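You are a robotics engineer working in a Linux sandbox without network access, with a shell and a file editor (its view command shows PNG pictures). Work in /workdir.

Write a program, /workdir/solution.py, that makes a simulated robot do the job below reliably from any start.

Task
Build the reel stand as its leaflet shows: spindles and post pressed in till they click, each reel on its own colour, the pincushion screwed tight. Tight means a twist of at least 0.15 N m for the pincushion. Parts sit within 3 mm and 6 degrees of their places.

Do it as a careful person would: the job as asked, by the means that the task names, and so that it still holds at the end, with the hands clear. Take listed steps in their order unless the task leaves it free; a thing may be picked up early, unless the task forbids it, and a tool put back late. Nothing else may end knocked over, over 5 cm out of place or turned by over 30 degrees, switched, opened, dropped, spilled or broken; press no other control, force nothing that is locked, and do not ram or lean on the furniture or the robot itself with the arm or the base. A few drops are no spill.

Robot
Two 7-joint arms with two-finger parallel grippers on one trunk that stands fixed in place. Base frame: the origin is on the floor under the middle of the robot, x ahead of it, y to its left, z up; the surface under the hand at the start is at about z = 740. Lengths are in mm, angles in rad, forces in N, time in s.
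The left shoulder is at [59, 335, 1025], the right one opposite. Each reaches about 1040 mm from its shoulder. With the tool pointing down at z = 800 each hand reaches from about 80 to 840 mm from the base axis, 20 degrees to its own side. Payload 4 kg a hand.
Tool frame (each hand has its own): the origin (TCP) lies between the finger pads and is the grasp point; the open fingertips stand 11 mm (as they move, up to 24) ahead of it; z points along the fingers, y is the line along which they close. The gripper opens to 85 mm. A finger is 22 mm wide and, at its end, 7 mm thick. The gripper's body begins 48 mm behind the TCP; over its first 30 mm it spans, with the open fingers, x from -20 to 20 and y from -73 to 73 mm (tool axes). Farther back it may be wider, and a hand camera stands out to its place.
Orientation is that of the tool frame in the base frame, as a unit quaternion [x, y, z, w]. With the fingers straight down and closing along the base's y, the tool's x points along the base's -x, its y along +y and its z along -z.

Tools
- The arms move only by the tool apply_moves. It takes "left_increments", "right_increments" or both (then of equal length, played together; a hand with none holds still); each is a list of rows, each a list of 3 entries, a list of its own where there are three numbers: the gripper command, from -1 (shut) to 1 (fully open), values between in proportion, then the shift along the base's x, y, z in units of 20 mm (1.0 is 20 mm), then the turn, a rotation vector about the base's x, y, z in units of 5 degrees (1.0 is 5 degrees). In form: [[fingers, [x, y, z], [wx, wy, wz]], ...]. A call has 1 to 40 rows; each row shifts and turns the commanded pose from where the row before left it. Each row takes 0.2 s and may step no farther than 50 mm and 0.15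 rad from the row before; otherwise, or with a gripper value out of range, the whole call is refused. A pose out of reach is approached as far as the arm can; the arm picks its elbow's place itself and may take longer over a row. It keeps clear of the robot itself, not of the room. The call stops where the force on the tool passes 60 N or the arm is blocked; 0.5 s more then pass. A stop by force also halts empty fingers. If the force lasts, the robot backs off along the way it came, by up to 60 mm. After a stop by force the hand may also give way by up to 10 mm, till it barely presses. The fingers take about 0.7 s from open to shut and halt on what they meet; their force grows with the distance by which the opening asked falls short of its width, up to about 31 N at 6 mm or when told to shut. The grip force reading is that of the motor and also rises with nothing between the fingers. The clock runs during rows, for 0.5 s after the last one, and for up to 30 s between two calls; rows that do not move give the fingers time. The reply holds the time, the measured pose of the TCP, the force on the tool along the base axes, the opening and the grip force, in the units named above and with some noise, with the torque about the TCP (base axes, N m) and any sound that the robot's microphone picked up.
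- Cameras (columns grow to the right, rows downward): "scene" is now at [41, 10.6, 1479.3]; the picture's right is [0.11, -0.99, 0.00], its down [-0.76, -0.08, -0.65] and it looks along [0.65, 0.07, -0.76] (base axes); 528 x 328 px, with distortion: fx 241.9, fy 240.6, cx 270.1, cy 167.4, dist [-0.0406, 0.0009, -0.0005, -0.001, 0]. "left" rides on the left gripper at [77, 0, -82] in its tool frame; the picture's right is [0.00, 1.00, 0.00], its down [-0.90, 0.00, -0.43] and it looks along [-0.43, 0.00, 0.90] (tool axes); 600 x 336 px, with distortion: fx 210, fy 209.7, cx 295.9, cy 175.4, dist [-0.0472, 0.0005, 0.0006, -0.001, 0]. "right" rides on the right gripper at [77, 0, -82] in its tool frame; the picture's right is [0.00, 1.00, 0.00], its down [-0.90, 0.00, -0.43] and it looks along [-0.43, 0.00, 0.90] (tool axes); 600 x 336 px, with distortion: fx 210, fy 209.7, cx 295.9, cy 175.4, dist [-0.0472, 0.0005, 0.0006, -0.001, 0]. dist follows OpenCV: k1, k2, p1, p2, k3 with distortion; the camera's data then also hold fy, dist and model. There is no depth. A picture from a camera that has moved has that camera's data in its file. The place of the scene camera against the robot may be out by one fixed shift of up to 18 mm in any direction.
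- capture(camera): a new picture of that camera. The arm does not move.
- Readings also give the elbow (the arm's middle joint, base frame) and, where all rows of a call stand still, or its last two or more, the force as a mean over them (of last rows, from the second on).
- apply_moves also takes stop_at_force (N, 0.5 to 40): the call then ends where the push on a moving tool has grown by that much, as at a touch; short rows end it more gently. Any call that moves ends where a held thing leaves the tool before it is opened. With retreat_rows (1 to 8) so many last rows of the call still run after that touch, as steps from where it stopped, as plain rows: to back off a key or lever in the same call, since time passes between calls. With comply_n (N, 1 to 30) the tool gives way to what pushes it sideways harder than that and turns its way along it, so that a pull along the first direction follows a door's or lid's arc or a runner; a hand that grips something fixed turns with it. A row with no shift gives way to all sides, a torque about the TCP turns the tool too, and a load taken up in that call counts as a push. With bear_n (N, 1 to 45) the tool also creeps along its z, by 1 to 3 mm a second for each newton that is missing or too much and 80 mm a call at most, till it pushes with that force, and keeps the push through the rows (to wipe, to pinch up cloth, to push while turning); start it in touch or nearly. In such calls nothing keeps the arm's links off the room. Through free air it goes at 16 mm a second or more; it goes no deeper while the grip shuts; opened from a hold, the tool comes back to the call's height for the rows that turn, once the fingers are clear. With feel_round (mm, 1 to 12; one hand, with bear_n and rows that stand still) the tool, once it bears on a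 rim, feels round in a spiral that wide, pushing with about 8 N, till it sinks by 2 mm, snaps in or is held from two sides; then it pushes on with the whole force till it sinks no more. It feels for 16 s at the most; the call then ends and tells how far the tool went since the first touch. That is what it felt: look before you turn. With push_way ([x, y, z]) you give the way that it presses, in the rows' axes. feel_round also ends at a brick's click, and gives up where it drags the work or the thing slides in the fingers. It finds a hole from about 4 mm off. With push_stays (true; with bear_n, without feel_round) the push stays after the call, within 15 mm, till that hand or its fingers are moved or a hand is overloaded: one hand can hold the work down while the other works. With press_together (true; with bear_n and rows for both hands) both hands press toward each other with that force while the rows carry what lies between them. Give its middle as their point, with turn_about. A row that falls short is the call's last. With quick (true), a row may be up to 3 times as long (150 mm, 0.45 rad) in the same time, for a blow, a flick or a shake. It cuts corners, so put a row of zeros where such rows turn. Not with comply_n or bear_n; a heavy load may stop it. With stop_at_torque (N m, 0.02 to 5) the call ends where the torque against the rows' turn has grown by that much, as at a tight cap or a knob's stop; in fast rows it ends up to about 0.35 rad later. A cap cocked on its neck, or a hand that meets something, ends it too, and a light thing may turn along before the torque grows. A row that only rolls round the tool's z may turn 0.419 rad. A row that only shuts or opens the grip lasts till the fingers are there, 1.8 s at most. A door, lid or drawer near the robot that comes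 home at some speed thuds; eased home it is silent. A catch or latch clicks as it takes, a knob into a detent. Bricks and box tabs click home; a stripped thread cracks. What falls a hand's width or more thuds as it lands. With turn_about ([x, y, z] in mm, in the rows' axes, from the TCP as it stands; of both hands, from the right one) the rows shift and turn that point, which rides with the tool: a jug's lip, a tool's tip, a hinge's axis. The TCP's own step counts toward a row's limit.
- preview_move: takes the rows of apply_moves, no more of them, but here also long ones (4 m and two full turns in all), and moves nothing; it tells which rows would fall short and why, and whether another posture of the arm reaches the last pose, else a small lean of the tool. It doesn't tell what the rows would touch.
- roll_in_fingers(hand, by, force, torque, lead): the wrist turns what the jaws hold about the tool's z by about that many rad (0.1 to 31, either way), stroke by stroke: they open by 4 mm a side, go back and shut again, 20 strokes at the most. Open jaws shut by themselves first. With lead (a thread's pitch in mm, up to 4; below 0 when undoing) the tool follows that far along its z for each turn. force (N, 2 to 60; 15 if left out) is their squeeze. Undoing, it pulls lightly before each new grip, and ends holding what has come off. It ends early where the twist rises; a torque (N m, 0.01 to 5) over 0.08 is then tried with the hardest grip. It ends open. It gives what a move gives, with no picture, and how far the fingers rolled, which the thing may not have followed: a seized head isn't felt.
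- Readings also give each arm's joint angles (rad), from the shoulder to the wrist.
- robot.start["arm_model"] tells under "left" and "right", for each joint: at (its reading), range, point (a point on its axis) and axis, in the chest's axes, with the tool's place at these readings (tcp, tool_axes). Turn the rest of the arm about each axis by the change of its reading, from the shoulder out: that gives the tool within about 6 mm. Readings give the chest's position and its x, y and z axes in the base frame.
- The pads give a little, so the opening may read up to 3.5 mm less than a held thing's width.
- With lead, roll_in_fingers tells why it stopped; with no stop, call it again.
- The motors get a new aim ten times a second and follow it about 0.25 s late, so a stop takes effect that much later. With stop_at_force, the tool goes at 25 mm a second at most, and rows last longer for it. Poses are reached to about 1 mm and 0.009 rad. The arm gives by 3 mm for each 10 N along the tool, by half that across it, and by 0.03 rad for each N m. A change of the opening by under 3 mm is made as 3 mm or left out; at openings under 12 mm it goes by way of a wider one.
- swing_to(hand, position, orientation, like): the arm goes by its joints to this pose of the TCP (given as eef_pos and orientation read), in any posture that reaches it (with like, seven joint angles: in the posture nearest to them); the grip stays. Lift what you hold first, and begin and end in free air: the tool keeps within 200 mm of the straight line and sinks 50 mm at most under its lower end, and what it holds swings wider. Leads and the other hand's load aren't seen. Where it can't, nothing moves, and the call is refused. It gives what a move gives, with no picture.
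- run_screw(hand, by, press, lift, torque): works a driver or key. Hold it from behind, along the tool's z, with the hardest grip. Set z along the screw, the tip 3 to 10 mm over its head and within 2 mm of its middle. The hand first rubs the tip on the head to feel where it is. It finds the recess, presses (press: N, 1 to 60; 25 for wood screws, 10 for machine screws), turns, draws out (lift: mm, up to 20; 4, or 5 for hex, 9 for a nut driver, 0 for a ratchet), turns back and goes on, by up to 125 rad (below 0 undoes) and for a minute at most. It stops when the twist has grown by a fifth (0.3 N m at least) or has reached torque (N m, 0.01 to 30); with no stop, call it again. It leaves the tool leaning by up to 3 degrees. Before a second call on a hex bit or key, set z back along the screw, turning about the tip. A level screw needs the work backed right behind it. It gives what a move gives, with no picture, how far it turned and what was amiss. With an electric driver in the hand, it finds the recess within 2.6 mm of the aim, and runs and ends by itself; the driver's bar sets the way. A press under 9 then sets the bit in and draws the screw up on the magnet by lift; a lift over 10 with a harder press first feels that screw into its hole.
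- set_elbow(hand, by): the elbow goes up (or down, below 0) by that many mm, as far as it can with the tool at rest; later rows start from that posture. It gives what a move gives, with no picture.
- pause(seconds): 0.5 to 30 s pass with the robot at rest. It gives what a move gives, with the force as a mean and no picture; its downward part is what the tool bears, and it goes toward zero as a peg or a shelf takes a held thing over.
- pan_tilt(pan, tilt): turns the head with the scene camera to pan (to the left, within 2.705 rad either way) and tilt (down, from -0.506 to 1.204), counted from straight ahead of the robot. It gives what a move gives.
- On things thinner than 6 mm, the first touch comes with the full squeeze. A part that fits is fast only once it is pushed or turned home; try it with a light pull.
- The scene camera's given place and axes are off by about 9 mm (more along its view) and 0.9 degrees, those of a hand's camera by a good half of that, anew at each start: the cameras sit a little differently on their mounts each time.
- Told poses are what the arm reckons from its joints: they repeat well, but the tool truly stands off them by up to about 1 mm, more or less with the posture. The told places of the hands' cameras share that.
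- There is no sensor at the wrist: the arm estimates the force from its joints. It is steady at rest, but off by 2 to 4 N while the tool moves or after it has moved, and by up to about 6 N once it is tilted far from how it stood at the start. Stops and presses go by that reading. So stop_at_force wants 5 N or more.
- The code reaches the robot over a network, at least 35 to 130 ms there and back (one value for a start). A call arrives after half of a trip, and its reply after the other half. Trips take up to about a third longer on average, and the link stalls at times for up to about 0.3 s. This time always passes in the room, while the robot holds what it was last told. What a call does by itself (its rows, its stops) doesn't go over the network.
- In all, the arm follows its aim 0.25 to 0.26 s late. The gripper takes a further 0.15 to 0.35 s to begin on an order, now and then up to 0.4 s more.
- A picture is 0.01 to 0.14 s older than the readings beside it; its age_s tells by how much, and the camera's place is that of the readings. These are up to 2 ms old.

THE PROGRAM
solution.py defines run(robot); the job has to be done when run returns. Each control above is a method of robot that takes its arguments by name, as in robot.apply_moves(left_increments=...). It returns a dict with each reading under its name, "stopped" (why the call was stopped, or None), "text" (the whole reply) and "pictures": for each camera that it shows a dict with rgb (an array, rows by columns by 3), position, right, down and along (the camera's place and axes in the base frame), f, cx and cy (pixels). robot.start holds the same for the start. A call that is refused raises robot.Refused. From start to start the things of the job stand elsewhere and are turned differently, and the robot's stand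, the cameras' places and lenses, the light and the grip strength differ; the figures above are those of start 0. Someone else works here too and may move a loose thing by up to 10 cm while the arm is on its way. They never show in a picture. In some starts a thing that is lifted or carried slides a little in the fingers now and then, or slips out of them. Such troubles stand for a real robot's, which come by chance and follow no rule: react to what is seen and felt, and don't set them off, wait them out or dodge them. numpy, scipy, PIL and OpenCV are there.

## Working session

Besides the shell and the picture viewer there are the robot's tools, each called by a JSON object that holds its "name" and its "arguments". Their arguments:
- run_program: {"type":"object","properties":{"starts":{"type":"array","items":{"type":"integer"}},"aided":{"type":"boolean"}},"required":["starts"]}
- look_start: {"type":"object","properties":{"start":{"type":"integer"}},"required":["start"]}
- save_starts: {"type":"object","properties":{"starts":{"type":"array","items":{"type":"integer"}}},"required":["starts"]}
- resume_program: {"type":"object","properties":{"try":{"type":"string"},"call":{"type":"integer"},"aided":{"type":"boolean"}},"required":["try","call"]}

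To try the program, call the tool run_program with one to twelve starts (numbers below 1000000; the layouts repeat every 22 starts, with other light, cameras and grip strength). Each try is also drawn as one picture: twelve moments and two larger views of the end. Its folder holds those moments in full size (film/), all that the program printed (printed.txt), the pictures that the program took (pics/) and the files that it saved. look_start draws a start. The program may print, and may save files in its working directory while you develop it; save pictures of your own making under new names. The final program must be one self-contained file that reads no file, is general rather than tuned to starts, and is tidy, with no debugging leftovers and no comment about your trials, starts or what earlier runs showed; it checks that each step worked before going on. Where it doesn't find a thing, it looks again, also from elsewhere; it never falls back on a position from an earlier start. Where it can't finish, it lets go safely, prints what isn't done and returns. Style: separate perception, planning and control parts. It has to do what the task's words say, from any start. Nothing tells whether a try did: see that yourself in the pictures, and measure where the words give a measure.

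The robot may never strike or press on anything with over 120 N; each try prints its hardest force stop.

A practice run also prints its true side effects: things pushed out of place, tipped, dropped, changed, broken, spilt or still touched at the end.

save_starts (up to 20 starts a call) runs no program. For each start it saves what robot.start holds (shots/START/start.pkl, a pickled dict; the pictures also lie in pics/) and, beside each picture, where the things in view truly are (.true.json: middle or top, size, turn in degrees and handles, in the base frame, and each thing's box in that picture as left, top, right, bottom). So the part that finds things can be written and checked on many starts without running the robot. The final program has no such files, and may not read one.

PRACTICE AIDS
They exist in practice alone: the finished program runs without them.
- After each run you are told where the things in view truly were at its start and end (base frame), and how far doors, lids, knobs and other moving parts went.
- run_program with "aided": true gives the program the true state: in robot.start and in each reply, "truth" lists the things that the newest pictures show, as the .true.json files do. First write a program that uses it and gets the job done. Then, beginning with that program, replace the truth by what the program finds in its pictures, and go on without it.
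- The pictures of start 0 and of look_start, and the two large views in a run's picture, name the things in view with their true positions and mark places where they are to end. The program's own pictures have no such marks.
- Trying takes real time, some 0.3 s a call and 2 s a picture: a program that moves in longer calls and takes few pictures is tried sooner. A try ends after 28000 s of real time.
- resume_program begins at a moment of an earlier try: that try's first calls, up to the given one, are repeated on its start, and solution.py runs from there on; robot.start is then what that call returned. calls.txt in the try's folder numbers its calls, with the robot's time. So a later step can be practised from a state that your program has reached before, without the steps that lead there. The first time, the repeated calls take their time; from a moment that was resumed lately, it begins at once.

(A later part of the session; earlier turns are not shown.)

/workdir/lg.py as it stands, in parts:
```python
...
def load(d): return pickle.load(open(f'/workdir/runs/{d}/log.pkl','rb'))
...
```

{"name": "run_program", "arguments": {"starts": [33,34,35,36,37,38,39,40,41,42,43,44]}}

```text
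start 33: the program ran to its end; ended at 936 s after 692 calls; force stops 0; side effects: none; picture: runs/039_start33/film.png
truly, at the start (base frame, mm): reel stand base middle [717.0, 83.0, 758.0], turned 180.0 degrees; red cotton reel middle [723.0, 371.0, 763.0], turned -155.0 degrees; orange cotton reel middle [533.0, 356.0, 763.0], turned 16.0 degrees; yellow cotton reel middle [601.0, 249.0, 763.0], turned -82.0 degrees; green cotton reel middle [568.0, 148.0, 763.0], turned 157.0 degrees; blue cotton reel middle [794.0, 513.0, 763.0], turned -129.0 degrees; purple cotton reel middle [702.0, 276.0, 763.0], turned -164.0 degrees; bobbin disc middle [634.0, -214.0, 752.0], turned 92.0 degrees; bobbin middle [588.0, -56.0, 746.0], turned 169.0 degrees; bobbin middle [822.0, -161.0, 746.0], turned 10.0 degrees; bobbin middle [632.0, -54.0, 746.0], turned 119.0 degrees; bobbin middle [778.0, -172.0, 746.0], turned -48.0 degrees; spindle middle [595.0, 450.0, 783.0], turned -90.0 degrees; spindle middle [635.0, 450.0, 783.0], turned -90.0 degrees; spindle middle [675.0, 450.0, 783.0], turned -90.0 degrees; spindle middle [715.0, 450.0, 783.0], turned -90.0 degrees
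truly, at the end (base frame, mm): reel stand base middle [717.0, 85.0, 758.0], turned -180.0 degrees; red cotton reel middle [755.0, 152.0, 785.0], turned -175.0 degrees; orange cotton reel middle [795.0, 84.0, 785.0], turned -6.0 degrees; yellow cotton reel middle [757.0, 17.0, 785.0], turned -98.0 degrees; green cotton reel middle [678.0, 17.0, 785.0], turned 150.0 degrees; blue cotton reel middle [640.0, 84.0, 785.0], turned -177.0 degrees; purple cotton reel middle [677.0, 152.0, 785.0], turned -176.0 degrees; bobbin disc middle [717.0, 85.0, 869.0], turned 89.0 degrees; bobbin middle [754.0, 84.0, 871.0], turned -176.0 degrees; bobbin middle [679.0, 85.0, 871.0], turned 22.0 degrees; bobbin middle [718.0, 122.0, 871.0], turned 95.0 degrees; bobbin middle [716.0, 47.0, 871.0], turned -3.0 degrees; spindle middle [795.0, 85.0, 786.0], turned -122.0 degrees; spindle middle [756.0, 152.0, 786.0], turned -116.0 degrees; spindle middle [756.0, 17.0, 786.0], turned -126.0 degrees; spindle middle [678.0, 17.0, 786.0], turned -127.0 degrees
Looking again: the cushion isn't where it was
  at 368
688 tight 2156.0 [ 0.17 -0.06  0.2   0.22  0.53] 0.2

start 34: the program ran to its end; ended at 971 s after 673 calls; force stops 0; side effects: none; picture: runs/039_start34/film.png
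truly, at the start (base frame, mm): reel stand base middle [713.0, -68.0, 758.0], turned -95.0 degrees; red cotton reel middle [637.0, 88.0, 763.0], turned -99.0 degrees; orange cotton reel middle [559.0, 4.0, 763.0], turned 135.0 degrees; yellow cotton reel middle [763.0, 370.0, 763.0], turned 58.0 degrees; green cotton reel middle [622.0, 236.0, 763.0], turned 60.0 degrees; blue cotton reel middle [593.0, 169.0, 763.0], turned -29.0 degrees; purple cotton reel middle [738.0, 115.0, 763.0], turned -14.0 degrees; bobbin disc middle [679.0, -274.0, 752.0], turned -22.0 degrees; bobbin middle [550.0, -266.0, 746.0], turned 107.0 degrees; bobbin middle [683.0, -417.0, 746.0], turned 122.0 degrees; bobbin middle [816.0, -327.0, 746.0], turned -160.0 degrees; bobbin middle [569.0, -351.0, 746.0], turned -55.0 degrees; spindle middle [595.0, 300.0, 783.0], turned -90.0 degrees; spindle middle [635.0, 300.0, 783.0], turned -90.0 degrees; spindle middle [675.0, 300.0, 783.0], turned -90.0 degrees; spindle middle [715.0, 300.0, 783.0], turned -90.0 degrees
truly, at the end (base frame, mm): reel stand base middle [714.0, -66.0, 758.0], turned -95.0 degrees; red cotton reel middle [650.0, -21.0, 785.0], turned -106.0 degrees; orange cotton reel middle [721.0, 11.0, 785.0], turned 142.0 degrees; yellow cotton reel middle [784.0, -34.0, 785.0], turned 28.0 degrees; green cotton reel middle [778.0, -111.0, 785.0], turned 47.0 degrees; blue cotton reel middle [707.0, -144.0, 785.0], turned -48.0 degrees; purple cotton reel middle [643.0, -100.0, 785.0], turned -33.0 degrees; bobbin disc middle [714.0, -66.0, 869.0], turned -5.0 degrees; bobbin middle [752.0, -69.0, 871.0], turned 121.0 degrees; bobbin middle [711.0, -104.0, 871.0], turned -169.0 degrees; bobbin middle [677.0, -64.0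, 871.0], turned -136.0 degrees; bobbin middle [718.0, -29.0, 871.0], turned 14.0 degrees; spindle middle [785.0, -33.0, 786.0], turned -113.0 degrees; spindle middle [778.0, -111.0, 786.0], turned -118.0 degrees; spindle middle [721.0, 11.0, 786.0], turned -113.0 degrees; spindle middle [707.0, -144.0, 786.0], turned -124.0 degrees
669 tight 2156.0 [-0.03 -0.07  0.04  0.37  0.46] 0.08

start 35: the program ran to its end; ended at 965 s after 683 calls; force stops 0; side effects: none; picture: runs/039_start35/film.png
truly, at the start (base frame, mm): reel stand base middle [701.0, 84.0, 758.0], turned -89.0 degrees; red cotton reel middle [587.0, 291.0, 763.0], turned -6.0 degrees; orange cotton reel middle [582.0, -89.0, 763.0], turned -25.0 degrees; yellow cotton reel middle [734.0, 307.0, 763.0], turned -62.0 degrees; green cotton reel middle [709.0, 231.0, 763.0], turned -176.0 degrees; blue cotton reel middle [666.0, 291.0, 763.0], turned -110.0 degrees; purple cotton reel middle [803.0, 241.0, 763.0], turned -113.0 degrees; bobbin disc middle [606.0, -228.0, 752.0], turned -69.0 degrees; bobbin middle [678.0, -106.0, 746.0], turned -44.0 degrees; bobbin middle [576.0, -325.0, 746.0], turned -164.0 degrees; bobbin middle [692.0, -54.0, 746.0], turned 94.0 degrees; bobbin middle [766.0, -186.0, 746.0], turned -154.0 degrees; spindle middle [557.0, 444.0, 783.0], turned -97.0 degrees; spindle middle [597.0, 439.0, 783.0], turned -97.0 degrees; spindle middle [636.0, 434.0, 783.0], turned -97.0 degrees; spindle middle [676.0, 430.0, 783.0], turned -97.0 degrees
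truly, at the end (base frame, mm): reel stand base middle [703.0, 83.0, 758.0], turned -89.0 degrees; red cotton reel middle [634.0, 122.0, 785.0], turned -23.0 degrees; orange cotton reel middle [702.0, 161.0, 785.0], turned -12.0 degrees; yellow cotton reel middle [770.0, 123.0, 785.0], turned -76.0 degrees; green cotton reel middle [771.0, 45.0, 785.0], turned 171.0 degrees; blue cotton reel middle [704.0, 6.0, 785.0], turned -132.0 degrees; purple cotton reel middle [635.0, 43.0, 785.0], turned -132.0 degrees; bobbin disc middle [703.0, 83.0, 869.0], turned -89.0 degrees; bobbin middle [704.0, 45.0, 871.0], turned -6.0 degrees; bobbin middle [741.0, 84.0, 871.0], turned -145.0 degrees; bobbin middle [703.0, 121.0, 871.0], turned 123.0 degrees; bobbin middle [666.0, 82.0, 871.0], turned -141.0 degrees; spindle middle [771.0, 46.0, 786.0], turned -131.0 degrees; spindle middle [769.0, 124.0, 786.0], turned -124.0 degrees; spindle middle [704.0, 5.0, 786.0], turned -134.0 degrees; spindle middle [701.0, 161.0, 786.0], turned -120.0 degrees
384 cushion 1.00 [-0.7 -0.9 -3.4]
679 tight 2170.0 [-0.01  0.23  0.28  0.31  0.36] 0.18

start 36: the program ran to its end; ended at 919 s after 671 calls; force stops 0; side effects: none; picture: runs/039_start36/film.png
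truly, at the start (base frame, mm): reel stand base middle [684.0, 26.0, 758.0], turned 174.0 degrees; red cotton reel middle [580.0, 187.0, 763.0], turned 131.0 degrees; orange cotton reel middle [712.0, 198.0, 763.0], turned -77.0 degrees; yellow cotton reel middle [718.0, 286.0, 763.0], turned 56.0 degrees; green cotton reel middle [655.0, 199.0, 763.0], turned -174.0 degrees; blue cotton reel middle [733.0, 408.0, 763.0], turned 7.0 degrees; purple cotton reel middle [628.0, 285.0, 763.0], turned -92.0 degrees; bobbin disc middle [634.0, -254.0, 752.0], turned 94.0 degrees; bobbin middle [838.0, -311.0, 746.0], turned 162.0 degrees; bobbin middle [839.0, -398.0, 746.0], turned 96.0 degrees; bobbin middle [647.0, -407.0, 746.0], turned 86.0 degrees; bobbin middle [597.0, -163.0, 746.0], turned 92.0 degrees; spindle middle [595.0, 350.0, 783.0], turned -90.0 degrees; spindle middle [635.0, 350.0, 783.0], turned -90.0 degrees; spindle middle [675.0, 350.0, 783.0], turned -90.0 degrees; spindle middle [715.0, 350.0, 783.0], turned -90.0 degrees
truly, at the end (base frame, mm): reel stand base middle [686.0, 30.0, 758.0], turned 173.0 degrees; red cotton reel middle [733.0, 92.0, 785.0], turned 126.0 degrees; orange cotton reel middle [764.0, 20.0, 785.0], turned -91.0 degrees; yellow cotton reel middle [718.0, -41.0, 785.0], turned 17.0 degrees; green cotton reel middle [640.0, -32.0, 785.0], turned 165.0 degrees; blue cotton reel middle [610.0, 39.0, 785.0], turned -70.0 degrees; purple cotton reel middle [656.0, 101.0, 785.0], turned -109.0 degrees; bobbin disc middle [687.0, 30.0, 869.0], turned 83.0 degrees; bobbin middle [682.0, -7.0, 871.0], turned -153.0 degrees; bobbin middle [649.0, 34.0, 871.0], turned 123.0 degrees; bobbin middle [692.0, 67.0, 871.0], turned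 156.0 degrees; bobbin middle [724.0, 25.0, 871.0], turned 84.0 degrees; spindle middle [764.0, 21.0, 786.0], turned -116.0 degrees; spindle middle [733.0, 92.0, 786.0], turned -112.0 degrees; spindle middle [717.0, -42.0, 786.0], turned -122.0 degrees; spindle middle [656.0, 102.0, 786.0], turned -114.0 degrees
150 reel 0.49 [ 0.  -0.1 -0.4]
668 tight 2156.0 [-0.04 -0.14  0.    0.34  0.71] 0.12

start 37: the program ran to its end; ended at 998 s after 672 calls; force stops 0; side effects: none; picture: runs/039_start37/film.png
truly, at the start (base frame, mm): reel stand base middle [687.0, -16.0, 758.0], turned -94.0 degrees; red cotton reel middle [776.0, 260.0, 763.0], turned -171.0 degrees; orange cotton reel middle [521.0, 17.0, 763.0], turned 59.0 degrees; yellow cotton reel middle [591.0, 404.0, 763.0], turned -141.0 degrees; green cotton reel middle [597.0, 160.0, 763.0], turned 26.0 degrees; blue cotton reel middle [728.0, 199.0, 763.0], turned 4.0 degrees; purple cotton reel middle [793.0, 187.0, 763.0], turned -115.0 degrees; bobbin disc middle [677.0, -224.0, 752.0], turned -163.0 degrees; bobbin middle [795.0, -335.0, 746.0], turned 9.0 degrees; bobbin middle [720.0, -339.0, 746.0], turned -70.0 degrees; bobbin middle [644.0, -353.0, 746.0], turned 2.0 degrees; bobbin middle [711.0, -392.0, 746.0], turned 94.0 degrees; spindle middle [577.0, 321.0, 783.0], turned -90.0 degrees; spindle middle [617.0, 320.0, 783.0], turned -90.0 degrees; spindle middle [657.0, 320.0, 783.0], turned -90.0 degrees; spindle middle [697.0, 320.0, 783.0], turned -90.0 degrees
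truly, at the end (base frame, mm): reel stand base middle [689.0, -15.0, 758.0], turned -94.0 degrees; red cotton reel middle [625.0, 29.0, 785.0], turned -163.0 degrees; orange cotton reel middle [695.0, 63.0, 785.0], turned 71.0 degrees; yellow cotton reel middle [759.0, 19.0, 785.0], turned -173.0 degrees; green cotton reel middle [753.0, -59.0, 785.0], turned 14.0 degrees; blue cotton reel middle [684.0, -93.0, 785.0], turned -20.0 degrees; purple cotton reel middle [619.0, -48.0, 785.0], turned -139.0 degrees; bobbin disc middle [689.0, -15.0, 869.0], turned 175.0 degrees; bobbin middle [652.0, -12.0, 871.0], turned 28.0 degrees; bobbin middle [686.0, -53.0, 871.0], turned -7.0 degrees; bobbin middle [727.0, -18.0, 871.0], turned 18.0 degrees; bobbin middle [693.0, 22.0, 871.0], turned 160.0 degrees; spindle middle [759.0, 19.0, 786.0], turned -113.0 degrees; spindle middle [754.0, -59.0, 786.0], turned -119.0 degrees; spindle middle [695.0, 63.0, 786.0], turned -112.0 degrees; spindle middle [683.0, -93.0, 786.0], turned -123.0 degrees
668 tight 2142.0 [-0.01 -0.16  0.14  0.39  0.68] 0.2

start 38: the program ran to its end; ended at 988 s after 686 calls; force stops 0; side effects: none; picture: runs/039_start38/film.png
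truly, at the start (base frame, mm): reel stand base middle [711.0, -46.0, 758.0], turned -87.0 degrees; red cotton reel middle [775.0, 215.0, 763.0], turned -59.0 degrees; orange cotton reel middle [555.0, -54.0, 763.0], turned 76.0 degrees; yellow cotton reel middle [639.0, 112.0, 763.0], turned 8.0 degrees; green cotton reel middle [633.0, 183.0, 763.0], turned 58.0 degrees; blue cotton reel middle [566.0, 187.0, 763.0], turned 64.0 degrees; purple cotton reel middle [772.0, 128.0, 763.0], turned -141.0 degrees; bobbin disc middle [660.0, -313.0, 752.0], turned -117.0 degrees; bobbin middle [558.0, -206.0, 746.0], turned -124.0 degrees; bobbin middle [697.0, -424.0, 746.0], turned -42.0 degrees; bobbin middle [762.0, -354.0, 746.0], turned -84.0 degrees; bobbin middle [771.0, -423.0, 746.0], turned -163.0 degrees; spindle middle [586.0, 338.0, 783.0], turned -99.0 degrees; spindle middle [626.0, 332.0, 783.0], turned -99.0 degrees; spindle middle [665.0, 325.0, 783.0], turned -99.0 degrees; spindle middle [705.0, 319.0, 783.0], turned -99.0 degrees
truly, at the end (base frame, mm): reel stand base middle [712.0, -44.0, 758.0], turned -88.0 degrees; red cotton reel middle [644.0, -8.0, 785.0], turned -77.0 degrees; orange cotton reel middle [710.0, 34.0, 785.0], turned 75.0 degrees; yellow cotton reel middle [778.0, -3.0, 785.0], turned 4.0 degrees; green cotton reel middle [782.0, -80.0, 785.0], turned 43.0 degrees; blue cotton reel middle [716.0, -122.0, 785.0], turned 42.0 degrees; purple cotton reel middle [647.0, -85.0, 785.0], turned -162.0 degrees; bobbin disc middle [713.0, -44.0, 869.0], turned -88.0 degrees; bobbin middle [750.0, -42.0, 871.0], turned -115.0 degrees; bobbin middle [714.0, -81.0, 871.0], turned 26.0 degrees; bobbin middle [712.0, -6.0, 871.0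], turned -47.0 degrees; bobbin middle [675.0, -45.0, 871.0], turned -132.0 degrees; spindle middle [781.0, -81.0, 786.0], turned -133.0 degrees; spindle middle [779.0, -3.0, 786.0], turned -127.0 degrees; spindle middle [715.0, -122.0, 786.0], turned -136.0 degrees; spindle middle [710.0, 34.0, 786.0], turned -126.0 degrees
283 pressed on post True
389 cushion 0.91 [-0.1  0.8 -3.6]
683 tight 2170.0 [-0.09 -0.01  0.02  0.21  0.66] 0.12

start 39: the program ran to its end; ended at 994 s after 681 calls; force stops 0; side effects: none; picture: runs/039_start39/film.png
truly, at the start (base frame, mm): reel stand base middle [689.0, -23.0, 758.0], turned 172.0 degrees; red cotton reel middle [608.0, 175.0, 763.0], turned -52.0 degrees; orange cotton reel middle [778.0, 236.0, 763.0], turned 77.0 degrees; yellow cotton reel middle [530.0, 191.0, 763.0], turned 97.0 degrees; green cotton reel middle [743.0, 420.0, 763.0], turned -174.0 degrees; blue cotton reel middle [643.0, 289.0, 763.0], turned -9.0 degrees; purple cotton reel middle [708.0, 159.0, 763.0], turned -152.0 degrees; bobbin disc middle [567.0, -249.0, 752.0], turned 127.0 degrees; bobbin middle [803.0, -299.0, 746.0], turned 120.0 degrees; bobbin middle [724.0, -360.0, 746.0], turned 89.0 degrees; bobbin middle [688.0, -268.0, 746.0], turned 82.0 degrees; spindle middle [602.0, 362.0, 783.0], turned -89.0 degrees; spindle middle [642.0, 362.0, 783.0], turned -89.0 degrees; spindle middle [682.0, 363.0, 783.0], turned -89.0 degrees; spindle middle [722.0, 363.0, 783.0], turned -89.0 degrees; spindle middle [762.0, 364.0, 783.0], turned -89.0 degrees
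truly, at the end (base frame, mm): reel stand base middle [691.0, -23.0, 758.0], turned 173.0 degrees; red cotton reel middle [739.0, 39.0, 785.0], turned -60.0 degrees; orange cotton reel middle [769.0, -33.0, 785.0], turned 57.0 degrees; yellow cotton reel middle [722.0, -95.0, 785.0], turned 80.0 degrees; green cotton reel middle [644.0, -85.0, 785.0], turned 103.0 degrees; blue cotton reel middle [613.0, -13.0, 785.0], turned -38.0 degrees; purple cotton reel middle [661.0, 48.0, 785.0], turned -162.0 degrees; bobbin disc middle [691.0, -23.0, 869.0], turned 83.0 degrees; bobbin middle [654.0, -18.0, 871.0], turned 140.0 degrees; bobbin middle [696.0, 14.0, 871.0], turned 153.0 degrees; bobbin middle [729.0, -27.0, 871.0], turned 92.0 degrees; bobbin middle [687.0, -60.0, 871.0], turned -111.0 degrees; spindle middle [769.0, -33.0, 786.0], turned -120.0 degrees; spindle middle [739.0, 39.0, 786.0], turned -115.0 degrees; spindle middle [721.0, -95.0, 786.0], turned -125.0 degrees; spindle middle [661.0, 49.0, 786.0], turned -117.0 degrees
Looking again: the bobbin isn't where it was
  at 337
678 tight 2156.0 [ 0.   -0.08 -0.12  0.27  0.53] 0.14

start 40: the program ran to its end; ended at 965 s after 681 calls; force stops 0; side effects: none; picture: runs/039_start40/film.png
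truly, at the start (base frame, mm): reel stand base middle [627.0, -54.0, 758.0], turned 91.0 degrees; red cotton reel middle [697.0, 138.0, 763.0], turned 133.0 degrees; orange cotton reel middle [553.0, 135.0, 763.0], turned 83.0 degrees; yellow cotton reel middle [554.0, 280.0, 763.0], turned 92.0 degrees; green cotton reel middle [788.0, 138.0, 763.0], turned -36.0 degrees; blue cotton reel middle [754.0, 220.0, 763.0], turned 0.0 degrees; purple cotton reel middle [729.0, 297.0, 763.0], turned -72.0 degrees; bobbin disc middle [655.0, -246.0, 752.0], turned -111.0 degrees; bobbin middle [704.0, -376.0, 746.0], turned -56.0 degrees; bobbin middle [773.0, -373.0, 746.0], turned 103.0 degrees; bobbin middle [559.0, -400.0, 746.0], turned -59.0 degrees; bobbin middle [606.0, -360.0, 746.0], turned -108.0 degrees; spindle middle [556.0, 373.0, 783.0], turned -86.0 degrees; spindle middle [596.0, 376.0, 783.0], turned -86.0 degrees; spindle middle [636.0, 379.0, 783.0], turned -86.0 degrees; spindle middle [676.0, 381.0, 783.0], turned -86.0 degrees
truly, at the end (base frame, mm): reel stand base middle [630.0, -53.0, 758.0], turned 91.0 degrees; red cotton reel middle [699.0, -91.0, 785.0], turned 116.0 degrees; orange cotton reel middle [632.0, -132.0, 785.0], turned 66.0 degrees; yellow cotton reel middle [563.0, -94.0, 785.0], turned 58.0 degrees; green cotton reel middle [562.0, -15.0, 785.0], turned -55.0 degrees; blue cotton reel middle [629.0, 25.0, 785.0], turned -19.0 degrees; purple cotton reel middle [697.0, -14.0, 785.0], turned -102.0 degrees; bobbin disc middle [630.0, -53.0, 869.0], turned -90.0 degrees; bobbin middle [630.0, -16.0, 871.0], turned 18.0 degrees; bobbin middle [593.0, -54.0, 871.0], turned 133.0 degrees; bobbin middle [668.0, -53.0, 871.0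], turned -27.0 degrees; bobbin middle [630.0, -91.0, 871.0], turned -42.0 degrees; spindle middle [698.0, -91.0, 786.0], turned -125.0 degrees; spindle middle [697.0, -13.0, 786.0], turned -120.0 degrees; spindle middle [631.0, -131.0, 786.0], turned -131.0 degrees; spindle middle [629.0, 25.0, 786.0], turned -119.0 degrees
57 spindle 0.96 [-1.4  1.  -8.9]
59 gauged -1.8
137 spindle 1.00 [-0.9  1.1 -4.1]
139 gauged -2.6
141 spindle 1.00 [-0.9  0.9 -4. ]
high reel 5.3
678 tight 2156.0 [-0.05  0.12  0.11  0.21  0.59] 0.16

start 41: the program ran to its end; ended at 1057 s after 717 calls; force stops 0; side effects: none; picture: runs/039_start41/film.png
truly, at the start (base frame, mm): reel stand base middle [729.0, -118.0, 758.0], turned -93.0 degrees; red cotton reel middle [578.0, 318.0, 763.0], turned -129.0 degrees; orange cotton reel middle [602.0, 74.0, 763.0], turned -4.0 degrees; yellow cotton reel middle [697.0, 28.0, 763.0], turned -174.0 degrees; green cotton reel middle [699.0, 136.0, 763.0], turned -86.0 degrees; blue cotton reel middle [784.0, 311.0, 763.0], turned -58.0 degrees; purple cotton reel middle [571.0, -65.0, 763.0], turned -81.0 degrees; bobbin disc middle [568.0, -377.0, 752.0], turned 111.0 degrees; bobbin middle [746.0, -259.0, 746.0], turned -179.0 degrees; bobbin middle [554.0, -281.0, 746.0], turned 10.0 degrees; bobbin middle [668.0, -272.0, 746.0], turned -12.0 degrees; bobbin middle [791.0, -354.0, 746.0], turned -112.0 degrees; spindle middle [573.0, 243.0, 783.0], turned -88.0 degrees; spindle middle [613.0, 244.0, 783.0], turned -88.0 degrees; spindle middle [653.0, 246.0, 783.0], turned -88.0 degrees; spindle middle [693.0, 247.0, 783.0], turned -88.0 degrees
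truly, at the end (base frame, mm): reel stand base middle [730.0, -117.0, 758.0], turned -94.0 degrees; red cotton reel middle [665.0, -74.0, 785.0], turned -153.0 degrees; orange cotton reel middle [735.0, -40.0, 785.0], turned -9.0 degrees; yellow cotton reel middle [800.0, -83.0, 785.0], turned 175.0 degrees; green cotton reel middle [795.0, -160.0, 785.0], turned -110.0 degrees; blue cotton reel middle [725.0, -194.0, 785.0], turned -134.0 degrees; purple cotton reel middle [660.0, -152.0, 785.0], turned -92.0 degrees; bobbin disc middle [730.0, -117.0, 869.0], turned 87.0 degrees; bobbin middle [728.0, -155.0, 871.0], turned -151.0 degrees; bobbin middle [768.0, -119.0, 871.0], turned 19.0 degrees; bobbin middle [733.0, -80.0, 871.0], turned 42.0 degrees; bobbin middle [693.0, -115.0, 871.0], turned -99.0 degrees; spindle middle [800.0, -82.0, 786.0], turned -107.0 degrees; spindle middle [795.0, -160.0, 786.0], turned -113.0 degrees; spindle middle [735.0, -39.0, 786.0], turned -109.0 degrees; spindle middle [725.0, -195.0, 786.0], turned -118.0 degrees
156 reel 0.49 [ 1.4  0.2 -0.2]
290 pressed on post True
Looking again: the bobbin isn't where it was
  at 371
714 tight 2156.0 [-0.05  0.03  0.16  0.17  0.63] 0.18

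start 42: the program ran to its end; ended at 1003 s after 705 calls; force stops 0; side effects: none; picture: runs/039_start42/film.png
truly, at the start (base frame, mm): reel stand base middle [719.0, 61.0, 758.0], turned -85.0 degrees; red cotton reel middle [747.0, 271.0, 763.0], turned -88.0 degrees; orange cotton reel middle [562.0, 204.0, 763.0], turned -110.0 degrees; yellow cotton reel middle [803.0, 461.0, 763.0], turned -174.0 degrees; green cotton reel middle [568.0, 61.0, 763.0], turned -7.0 degrees; blue cotton reel middle [650.0, 312.0, 763.0], turned -146.0 degrees; purple cotton reel middle [580.0, 280.0, 763.0], turned -113.0 degrees; bobbin disc middle [721.0, -270.0, 752.0], turned 87.0 degrees; bobbin middle [626.0, -336.0, 746.0], turned -156.0 degrees; bobbin middle [738.0, -353.0, 746.0], turned -165.0 degrees; bobbin middle [617.0, -151.0, 746.0], turned 5.0 degrees; bobbin middle [566.0, -140.0, 746.0], turned -92.0 degrees; spindle middle [595.0, 400.0, 783.0], turned -90.0 degrees; spindle middle [635.0, 400.0, 783.0], turned -90.0 degrees; spindle middle [675.0, 400.0, 783.0], turned -90.0 degrees; spindle middle [715.0, 400.0, 783.0], turned -90.0 degrees
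truly, at the end (base frame, mm): reel stand base middle [720.0, 59.0, 758.0], turned -87.0 degrees; red cotton reel middle [650.0, 94.0, 785.0], turned -105.0 degrees; orange cotton reel middle [716.0, 137.0, 785.0], turned -115.0 degrees; yellow cotton reel middle [786.0, 102.0, 785.0], turned 127.0 degrees; green cotton reel middle [790.0, 24.0, 785.0], turned -3.0 degrees; blue cotton reel middle [725.0, -19.0, 785.0], turned -172.0 degrees; purple cotton reel middle [655.0, 16.0, 785.0], turned -135.0 degrees; bobbin disc middle [720.0, 59.0, 869.0], turned 94.0 degrees; bobbin middle [718.0, 97.0, 871.0], turned -84.0 degrees; bobbin middle [683.0, 56.0, 871.0], turned -133.0 degrees; bobbin middle [723.0, 22.0, 871.0], turned 52.0 degrees; bobbin middle [758.0, 62.0, 871.0], turned -95.0 degrees; spindle middle [790.0, 24.0, 786.0], turned -123.0 degrees; spindle middle [785.0, 102.0, 786.0], turned -120.0 degrees; spindle middle [725.0, -19.0, 786.0], turned -126.0 degrees; spindle middle [716.0, 137.0, 786.0], turned -115.0 degrees
Looking again: the disc has left the fingers
  at 284
407 cushion 1.00 [ 1.2  0.8 -3.3]
702 tight 2156.0 [ 0.11 -0.2   0.1   0.23  0.43] 0.14

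start 43: the program ran to its end; ended at 980 s after 699 calls; force stops 0; side effects: none; picture: runs/039_start43/film.png
truly, at the start (base frame, mm): reel stand base middle [704.0, -13.0, 758.0], turned -89.0 degrees; red cotton reel middle [806.0, 360.0, 763.0], turned -126.0 degrees; orange cotton reel middle [548.0, -62.0, 763.0], turned 128.0 degrees; yellow cotton reel middle [766.0, 224.0, 763.0], turned -138.0 degrees; green cotton reel middle [715.0, 138.0, 763.0], turned -18.0 degrees; blue cotton reel middle [622.0, 190.0, 763.0], turned 85.0 degrees; purple cotton reel middle [782.0, 148.0, 763.0], turned -74.0 degrees; bobbin disc middle [653.0, -260.0, 752.0], turned -95.0 degrees; bobbin middle [611.0, -354.0, 746.0], turned 134.0 degrees; bobbin middle [547.0, -122.0, 746.0], turned -103.0 degrees; bobbin middle [594.0, -451.0, 746.0], turned -31.0 degrees; bobbin middle [695.0, -466.0, 746.0], turned -6.0 degrees; spindle middle [595.0, 300.0, 783.0], turned -90.0 degrees; spindle middle [635.0, 300.0, 783.0], turned -90.0 degrees; spindle middle [675.0, 300.0, 783.0], turned -90.0 degrees; spindle middle [715.0, 300.0, 783.0], turned -90.0 degrees
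truly, at the end (base frame, mm): reel stand base middle [705.0, -11.0, 758.0], turned -89.0 degrees; red cotton reel middle [637.0, 26.0, 785.0], turned 172.0 degrees; orange cotton reel middle [703.0, 66.0, 785.0], turned 131.0 degrees; yellow cotton reel middle [772.0, 29.0, 785.0], turned -154.0 degrees; green cotton reel middle [773.0, -49.0, 785.0], turned -30.0 degrees; blue cotton reel middle [706.0, -89.0, 785.0], turned 68.0 degrees; purple cotton reel middle [639.0, -52.0, 785.0], turned -98.0 degrees; bobbin disc middle [705.0, -11.0, 869.0], turned -91.0 degrees; bobbin middle [705.0, 26.0, 871.0], turned -158.0 degrees; bobbin middle [742.0, -12.0, 871.0], turned -105.0 degrees; bobbin middle [704.0, -49.0, 871.0], turned 44.0 degrees; bobbin middle [667.0, -11.0, 871.0], turned 33.0 degrees; spindle middle [773.0, -49.0, 786.0], turned -110.0 degrees; spindle middle [771.0, 29.0, 786.0], turned -103.0 degrees; spindle middle [706.0, -89.0, 786.0], turned -120.0 degrees; spindle middle [703.0, 67.0, 786.0], turned -109.0 degrees
Looking again: the reel isn't where it was
  at 216
300 pressed on post True
696 tight 2156.0 [ 0.02 -0.16  0.    0.42  0.51] 0.24

start 44: the program ran to its end; ended at 995 s after 678 calls; force stops 0; side effects: none; picture: runs/039_start44/film.png
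truly, at the start (base frame, mm): reel stand base middle [714.0, 2.0, 758.0], turned -97.0 degrees; red cotton reel middle [730.0, 418.0, 763.0], turned 61.0 degrees; orange cotton reel middle [625.0, 213.0, 763.0], turned -164.0 degrees; yellow cotton reel middle [786.0, 221.0, 763.0], turned 83.0 degrees; green cotton reel middle [592.0, 404.0, 763.0], turned 150.0 degrees; blue cotton reel middle [544.0, 16.0, 763.0], turned -12.0 degrees; purple cotton reel middle [546.0, 228.0, 763.0], turned 125.0 degrees; bobbin disc middle [666.0, -214.0, 752.0], turned 122.0 degrees; bobbin middle [673.0, -348.0, 746.0], turned -139.0 degrees; bobbin middle [546.0, -139.0, 746.0], turned 64.0 degrees; bobbin middle [784.0, -243.0, 746.0], turned -34.0 degrees; bobbin middle [554.0, -372.0, 746.0], turned -103.0 degrees; spindle middle [578.0, 307.0, 783.0], turned -83.0 degrees; spindle middle [618.0, 312.0, 783.0], turned -83.0 degrees; spindle middle [658.0, 316.0, 783.0], turned -83.0 degrees; spindle middle [698.0, 321.0, 783.0], turned -83.0 degrees
truly, at the end (base frame, mm): reel stand base middle [715.0, 2.0, 758.0], turned -97.0 degrees; red cotton reel middle [653.0, 49.0, 785.0], turned 28.0 degrees; orange cotton reel middle [725.0, 79.0, 785.0], turned -173.0 degrees; yellow cotton reel middle [787.0, 32.0, 785.0], turned 70.0 degrees; green cotton reel middle [778.0, -46.0, 785.0], turned 115.0 degrees; blue cotton reel middle [706.0, -76.0, 785.0], turned -11.0 degrees; purple cotton reel middle [644.0, -28.0, 785.0], turned 105.0 degrees; bobbin disc middle [715.0, 2.0, 869.0], turned 82.0 degrees; bobbin middle [710.0, -35.0, 871.0], turned -83.0 degrees; bobbin middle [753.0, -3.0, 871.0], turned 56.0 degrees; bobbin middle [678.0, 7.0, 871.0], turned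 -23.0 degrees; bobbin middle [721.0, 39.0, 871.0], turned -40.0 degrees; spindle middle [787.0, 33.0, 786.0], turned -102.0 degrees; spindle middle [778.0, -45.0, 786.0], turned -107.0 degrees; spindle middle [725.0, 79.0, 786.0], turned -101.0 degrees; spindle middle [706.0, -75.0, 786.0], turned -114.0 degrees
271 pressed on post True
363 bobbin 0.76 [-1.5 -0.1 -2.5]
674 tight 2156.0 [-0.1   0.05  0.11  0.31  0.72] 0.19
```

View /workdir/runs/039_start42/film.png

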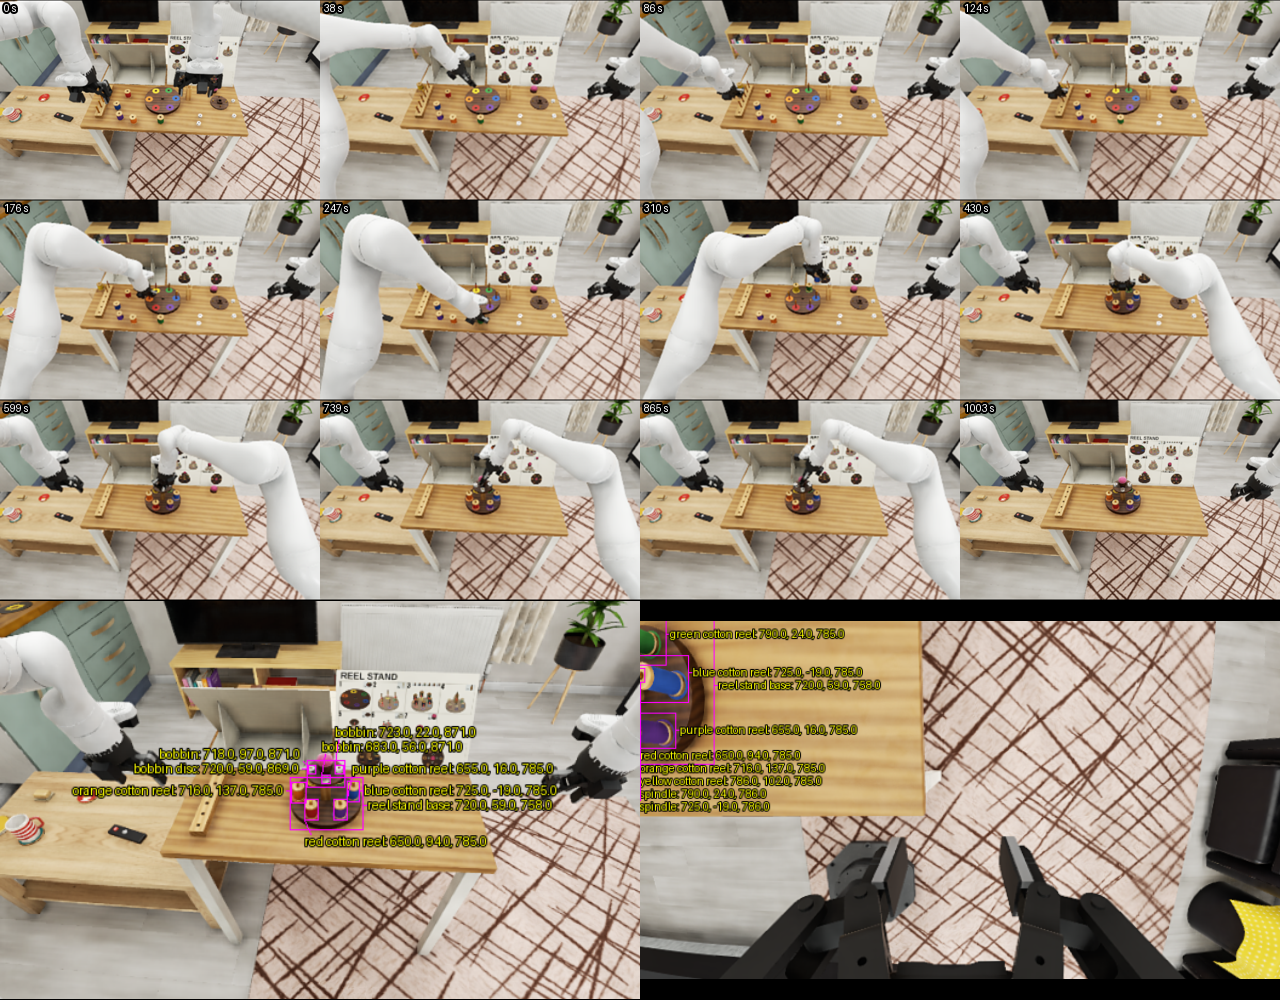

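```bash
cd /workdir; for k in 33 34 35 36 37 38 39 40 41 42 43 44; do python - $k <<'E'
import sys,lg
from collections import Counter
L=lg.load('039_start'+sys.argv[1])
print(sys.argv[1],Counter(str(e[2].get('heard')) for e in L if e[2].get('heard')), 'maxF',round(max(max(abs(x) for s in('left','right') for x in e[2].get(s+'_ft_force',[0])) for e in L),1))
E
done; python lg.py 039_start42 278 288 | cut -c1-170
```

```text
33 Counter({'snap': 7}) maxF 18.6
34 Counter({'snap': 7}) maxF 14.4
35 Counter({'snap': 7}) maxF 17.7
36 Counter({'snap': 7}) maxF 17.8
37 Counter({'snap': 7}) maxF 14.0
38 Counter({'snap': 7}) maxF 13.2
39 Counter({'snap': 7}) maxF 14.9
40 Counter({'snap': 7}) maxF 14.1
41 Counter({'snap': 7}) maxF 22.2
42 Counter({'snap': 7}) maxF 13.2
43 Counter({'snap': 7}) maxF 18.1
44 Counter({'snap': 7}) maxF 17.5
278 t439 r 6 [6.0] p712.0,-270.1,777.0 y-3 F0.0,0.3,0.0 w38.1   take>seize>feel_to
279 capture right take>seize>confirm>look
280 t440 r 1  p711.0,-270.6,777.0 y-3 F-1.4,0.2,-0.1 w38.1   take>seize>move
281 t441 r 1  p710.9,-270.4,776.1 y-3 F-1.9,-0.2,0.7 w28.2   take>seize>grip>set_opening
282 t442 r 3  p711.3,-271.2,802.8 y-3 F-0.5,0.7,-1.9 w28.2   take>rise>move
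283 t444 r 5  p711.4,-271.1,920.2 y-3 F-1.1,1.1,-0.4 w0.0 STOP  put>insert>start_on_seat>aim>travel>rise>move
284 t445 r 1  p711.5,-271.0,920.4 y-3 F-0.9,1.0,0.2 w38.1   let_go>release>set_opening
285 t446 r 1  p711.6,-270.9,939.9 y-3 F-1.6,-0.4,-1.0 w38.1   look_again>sweep_views>rise>move
286 t448 r 4  p609.4,-350.1,985.2 y-0 F0.4,0.1,0.5 w85.1   look_again>sweep_views>look_from>travel>move
287 capture right look_again>sweep_views>look_from>look
```

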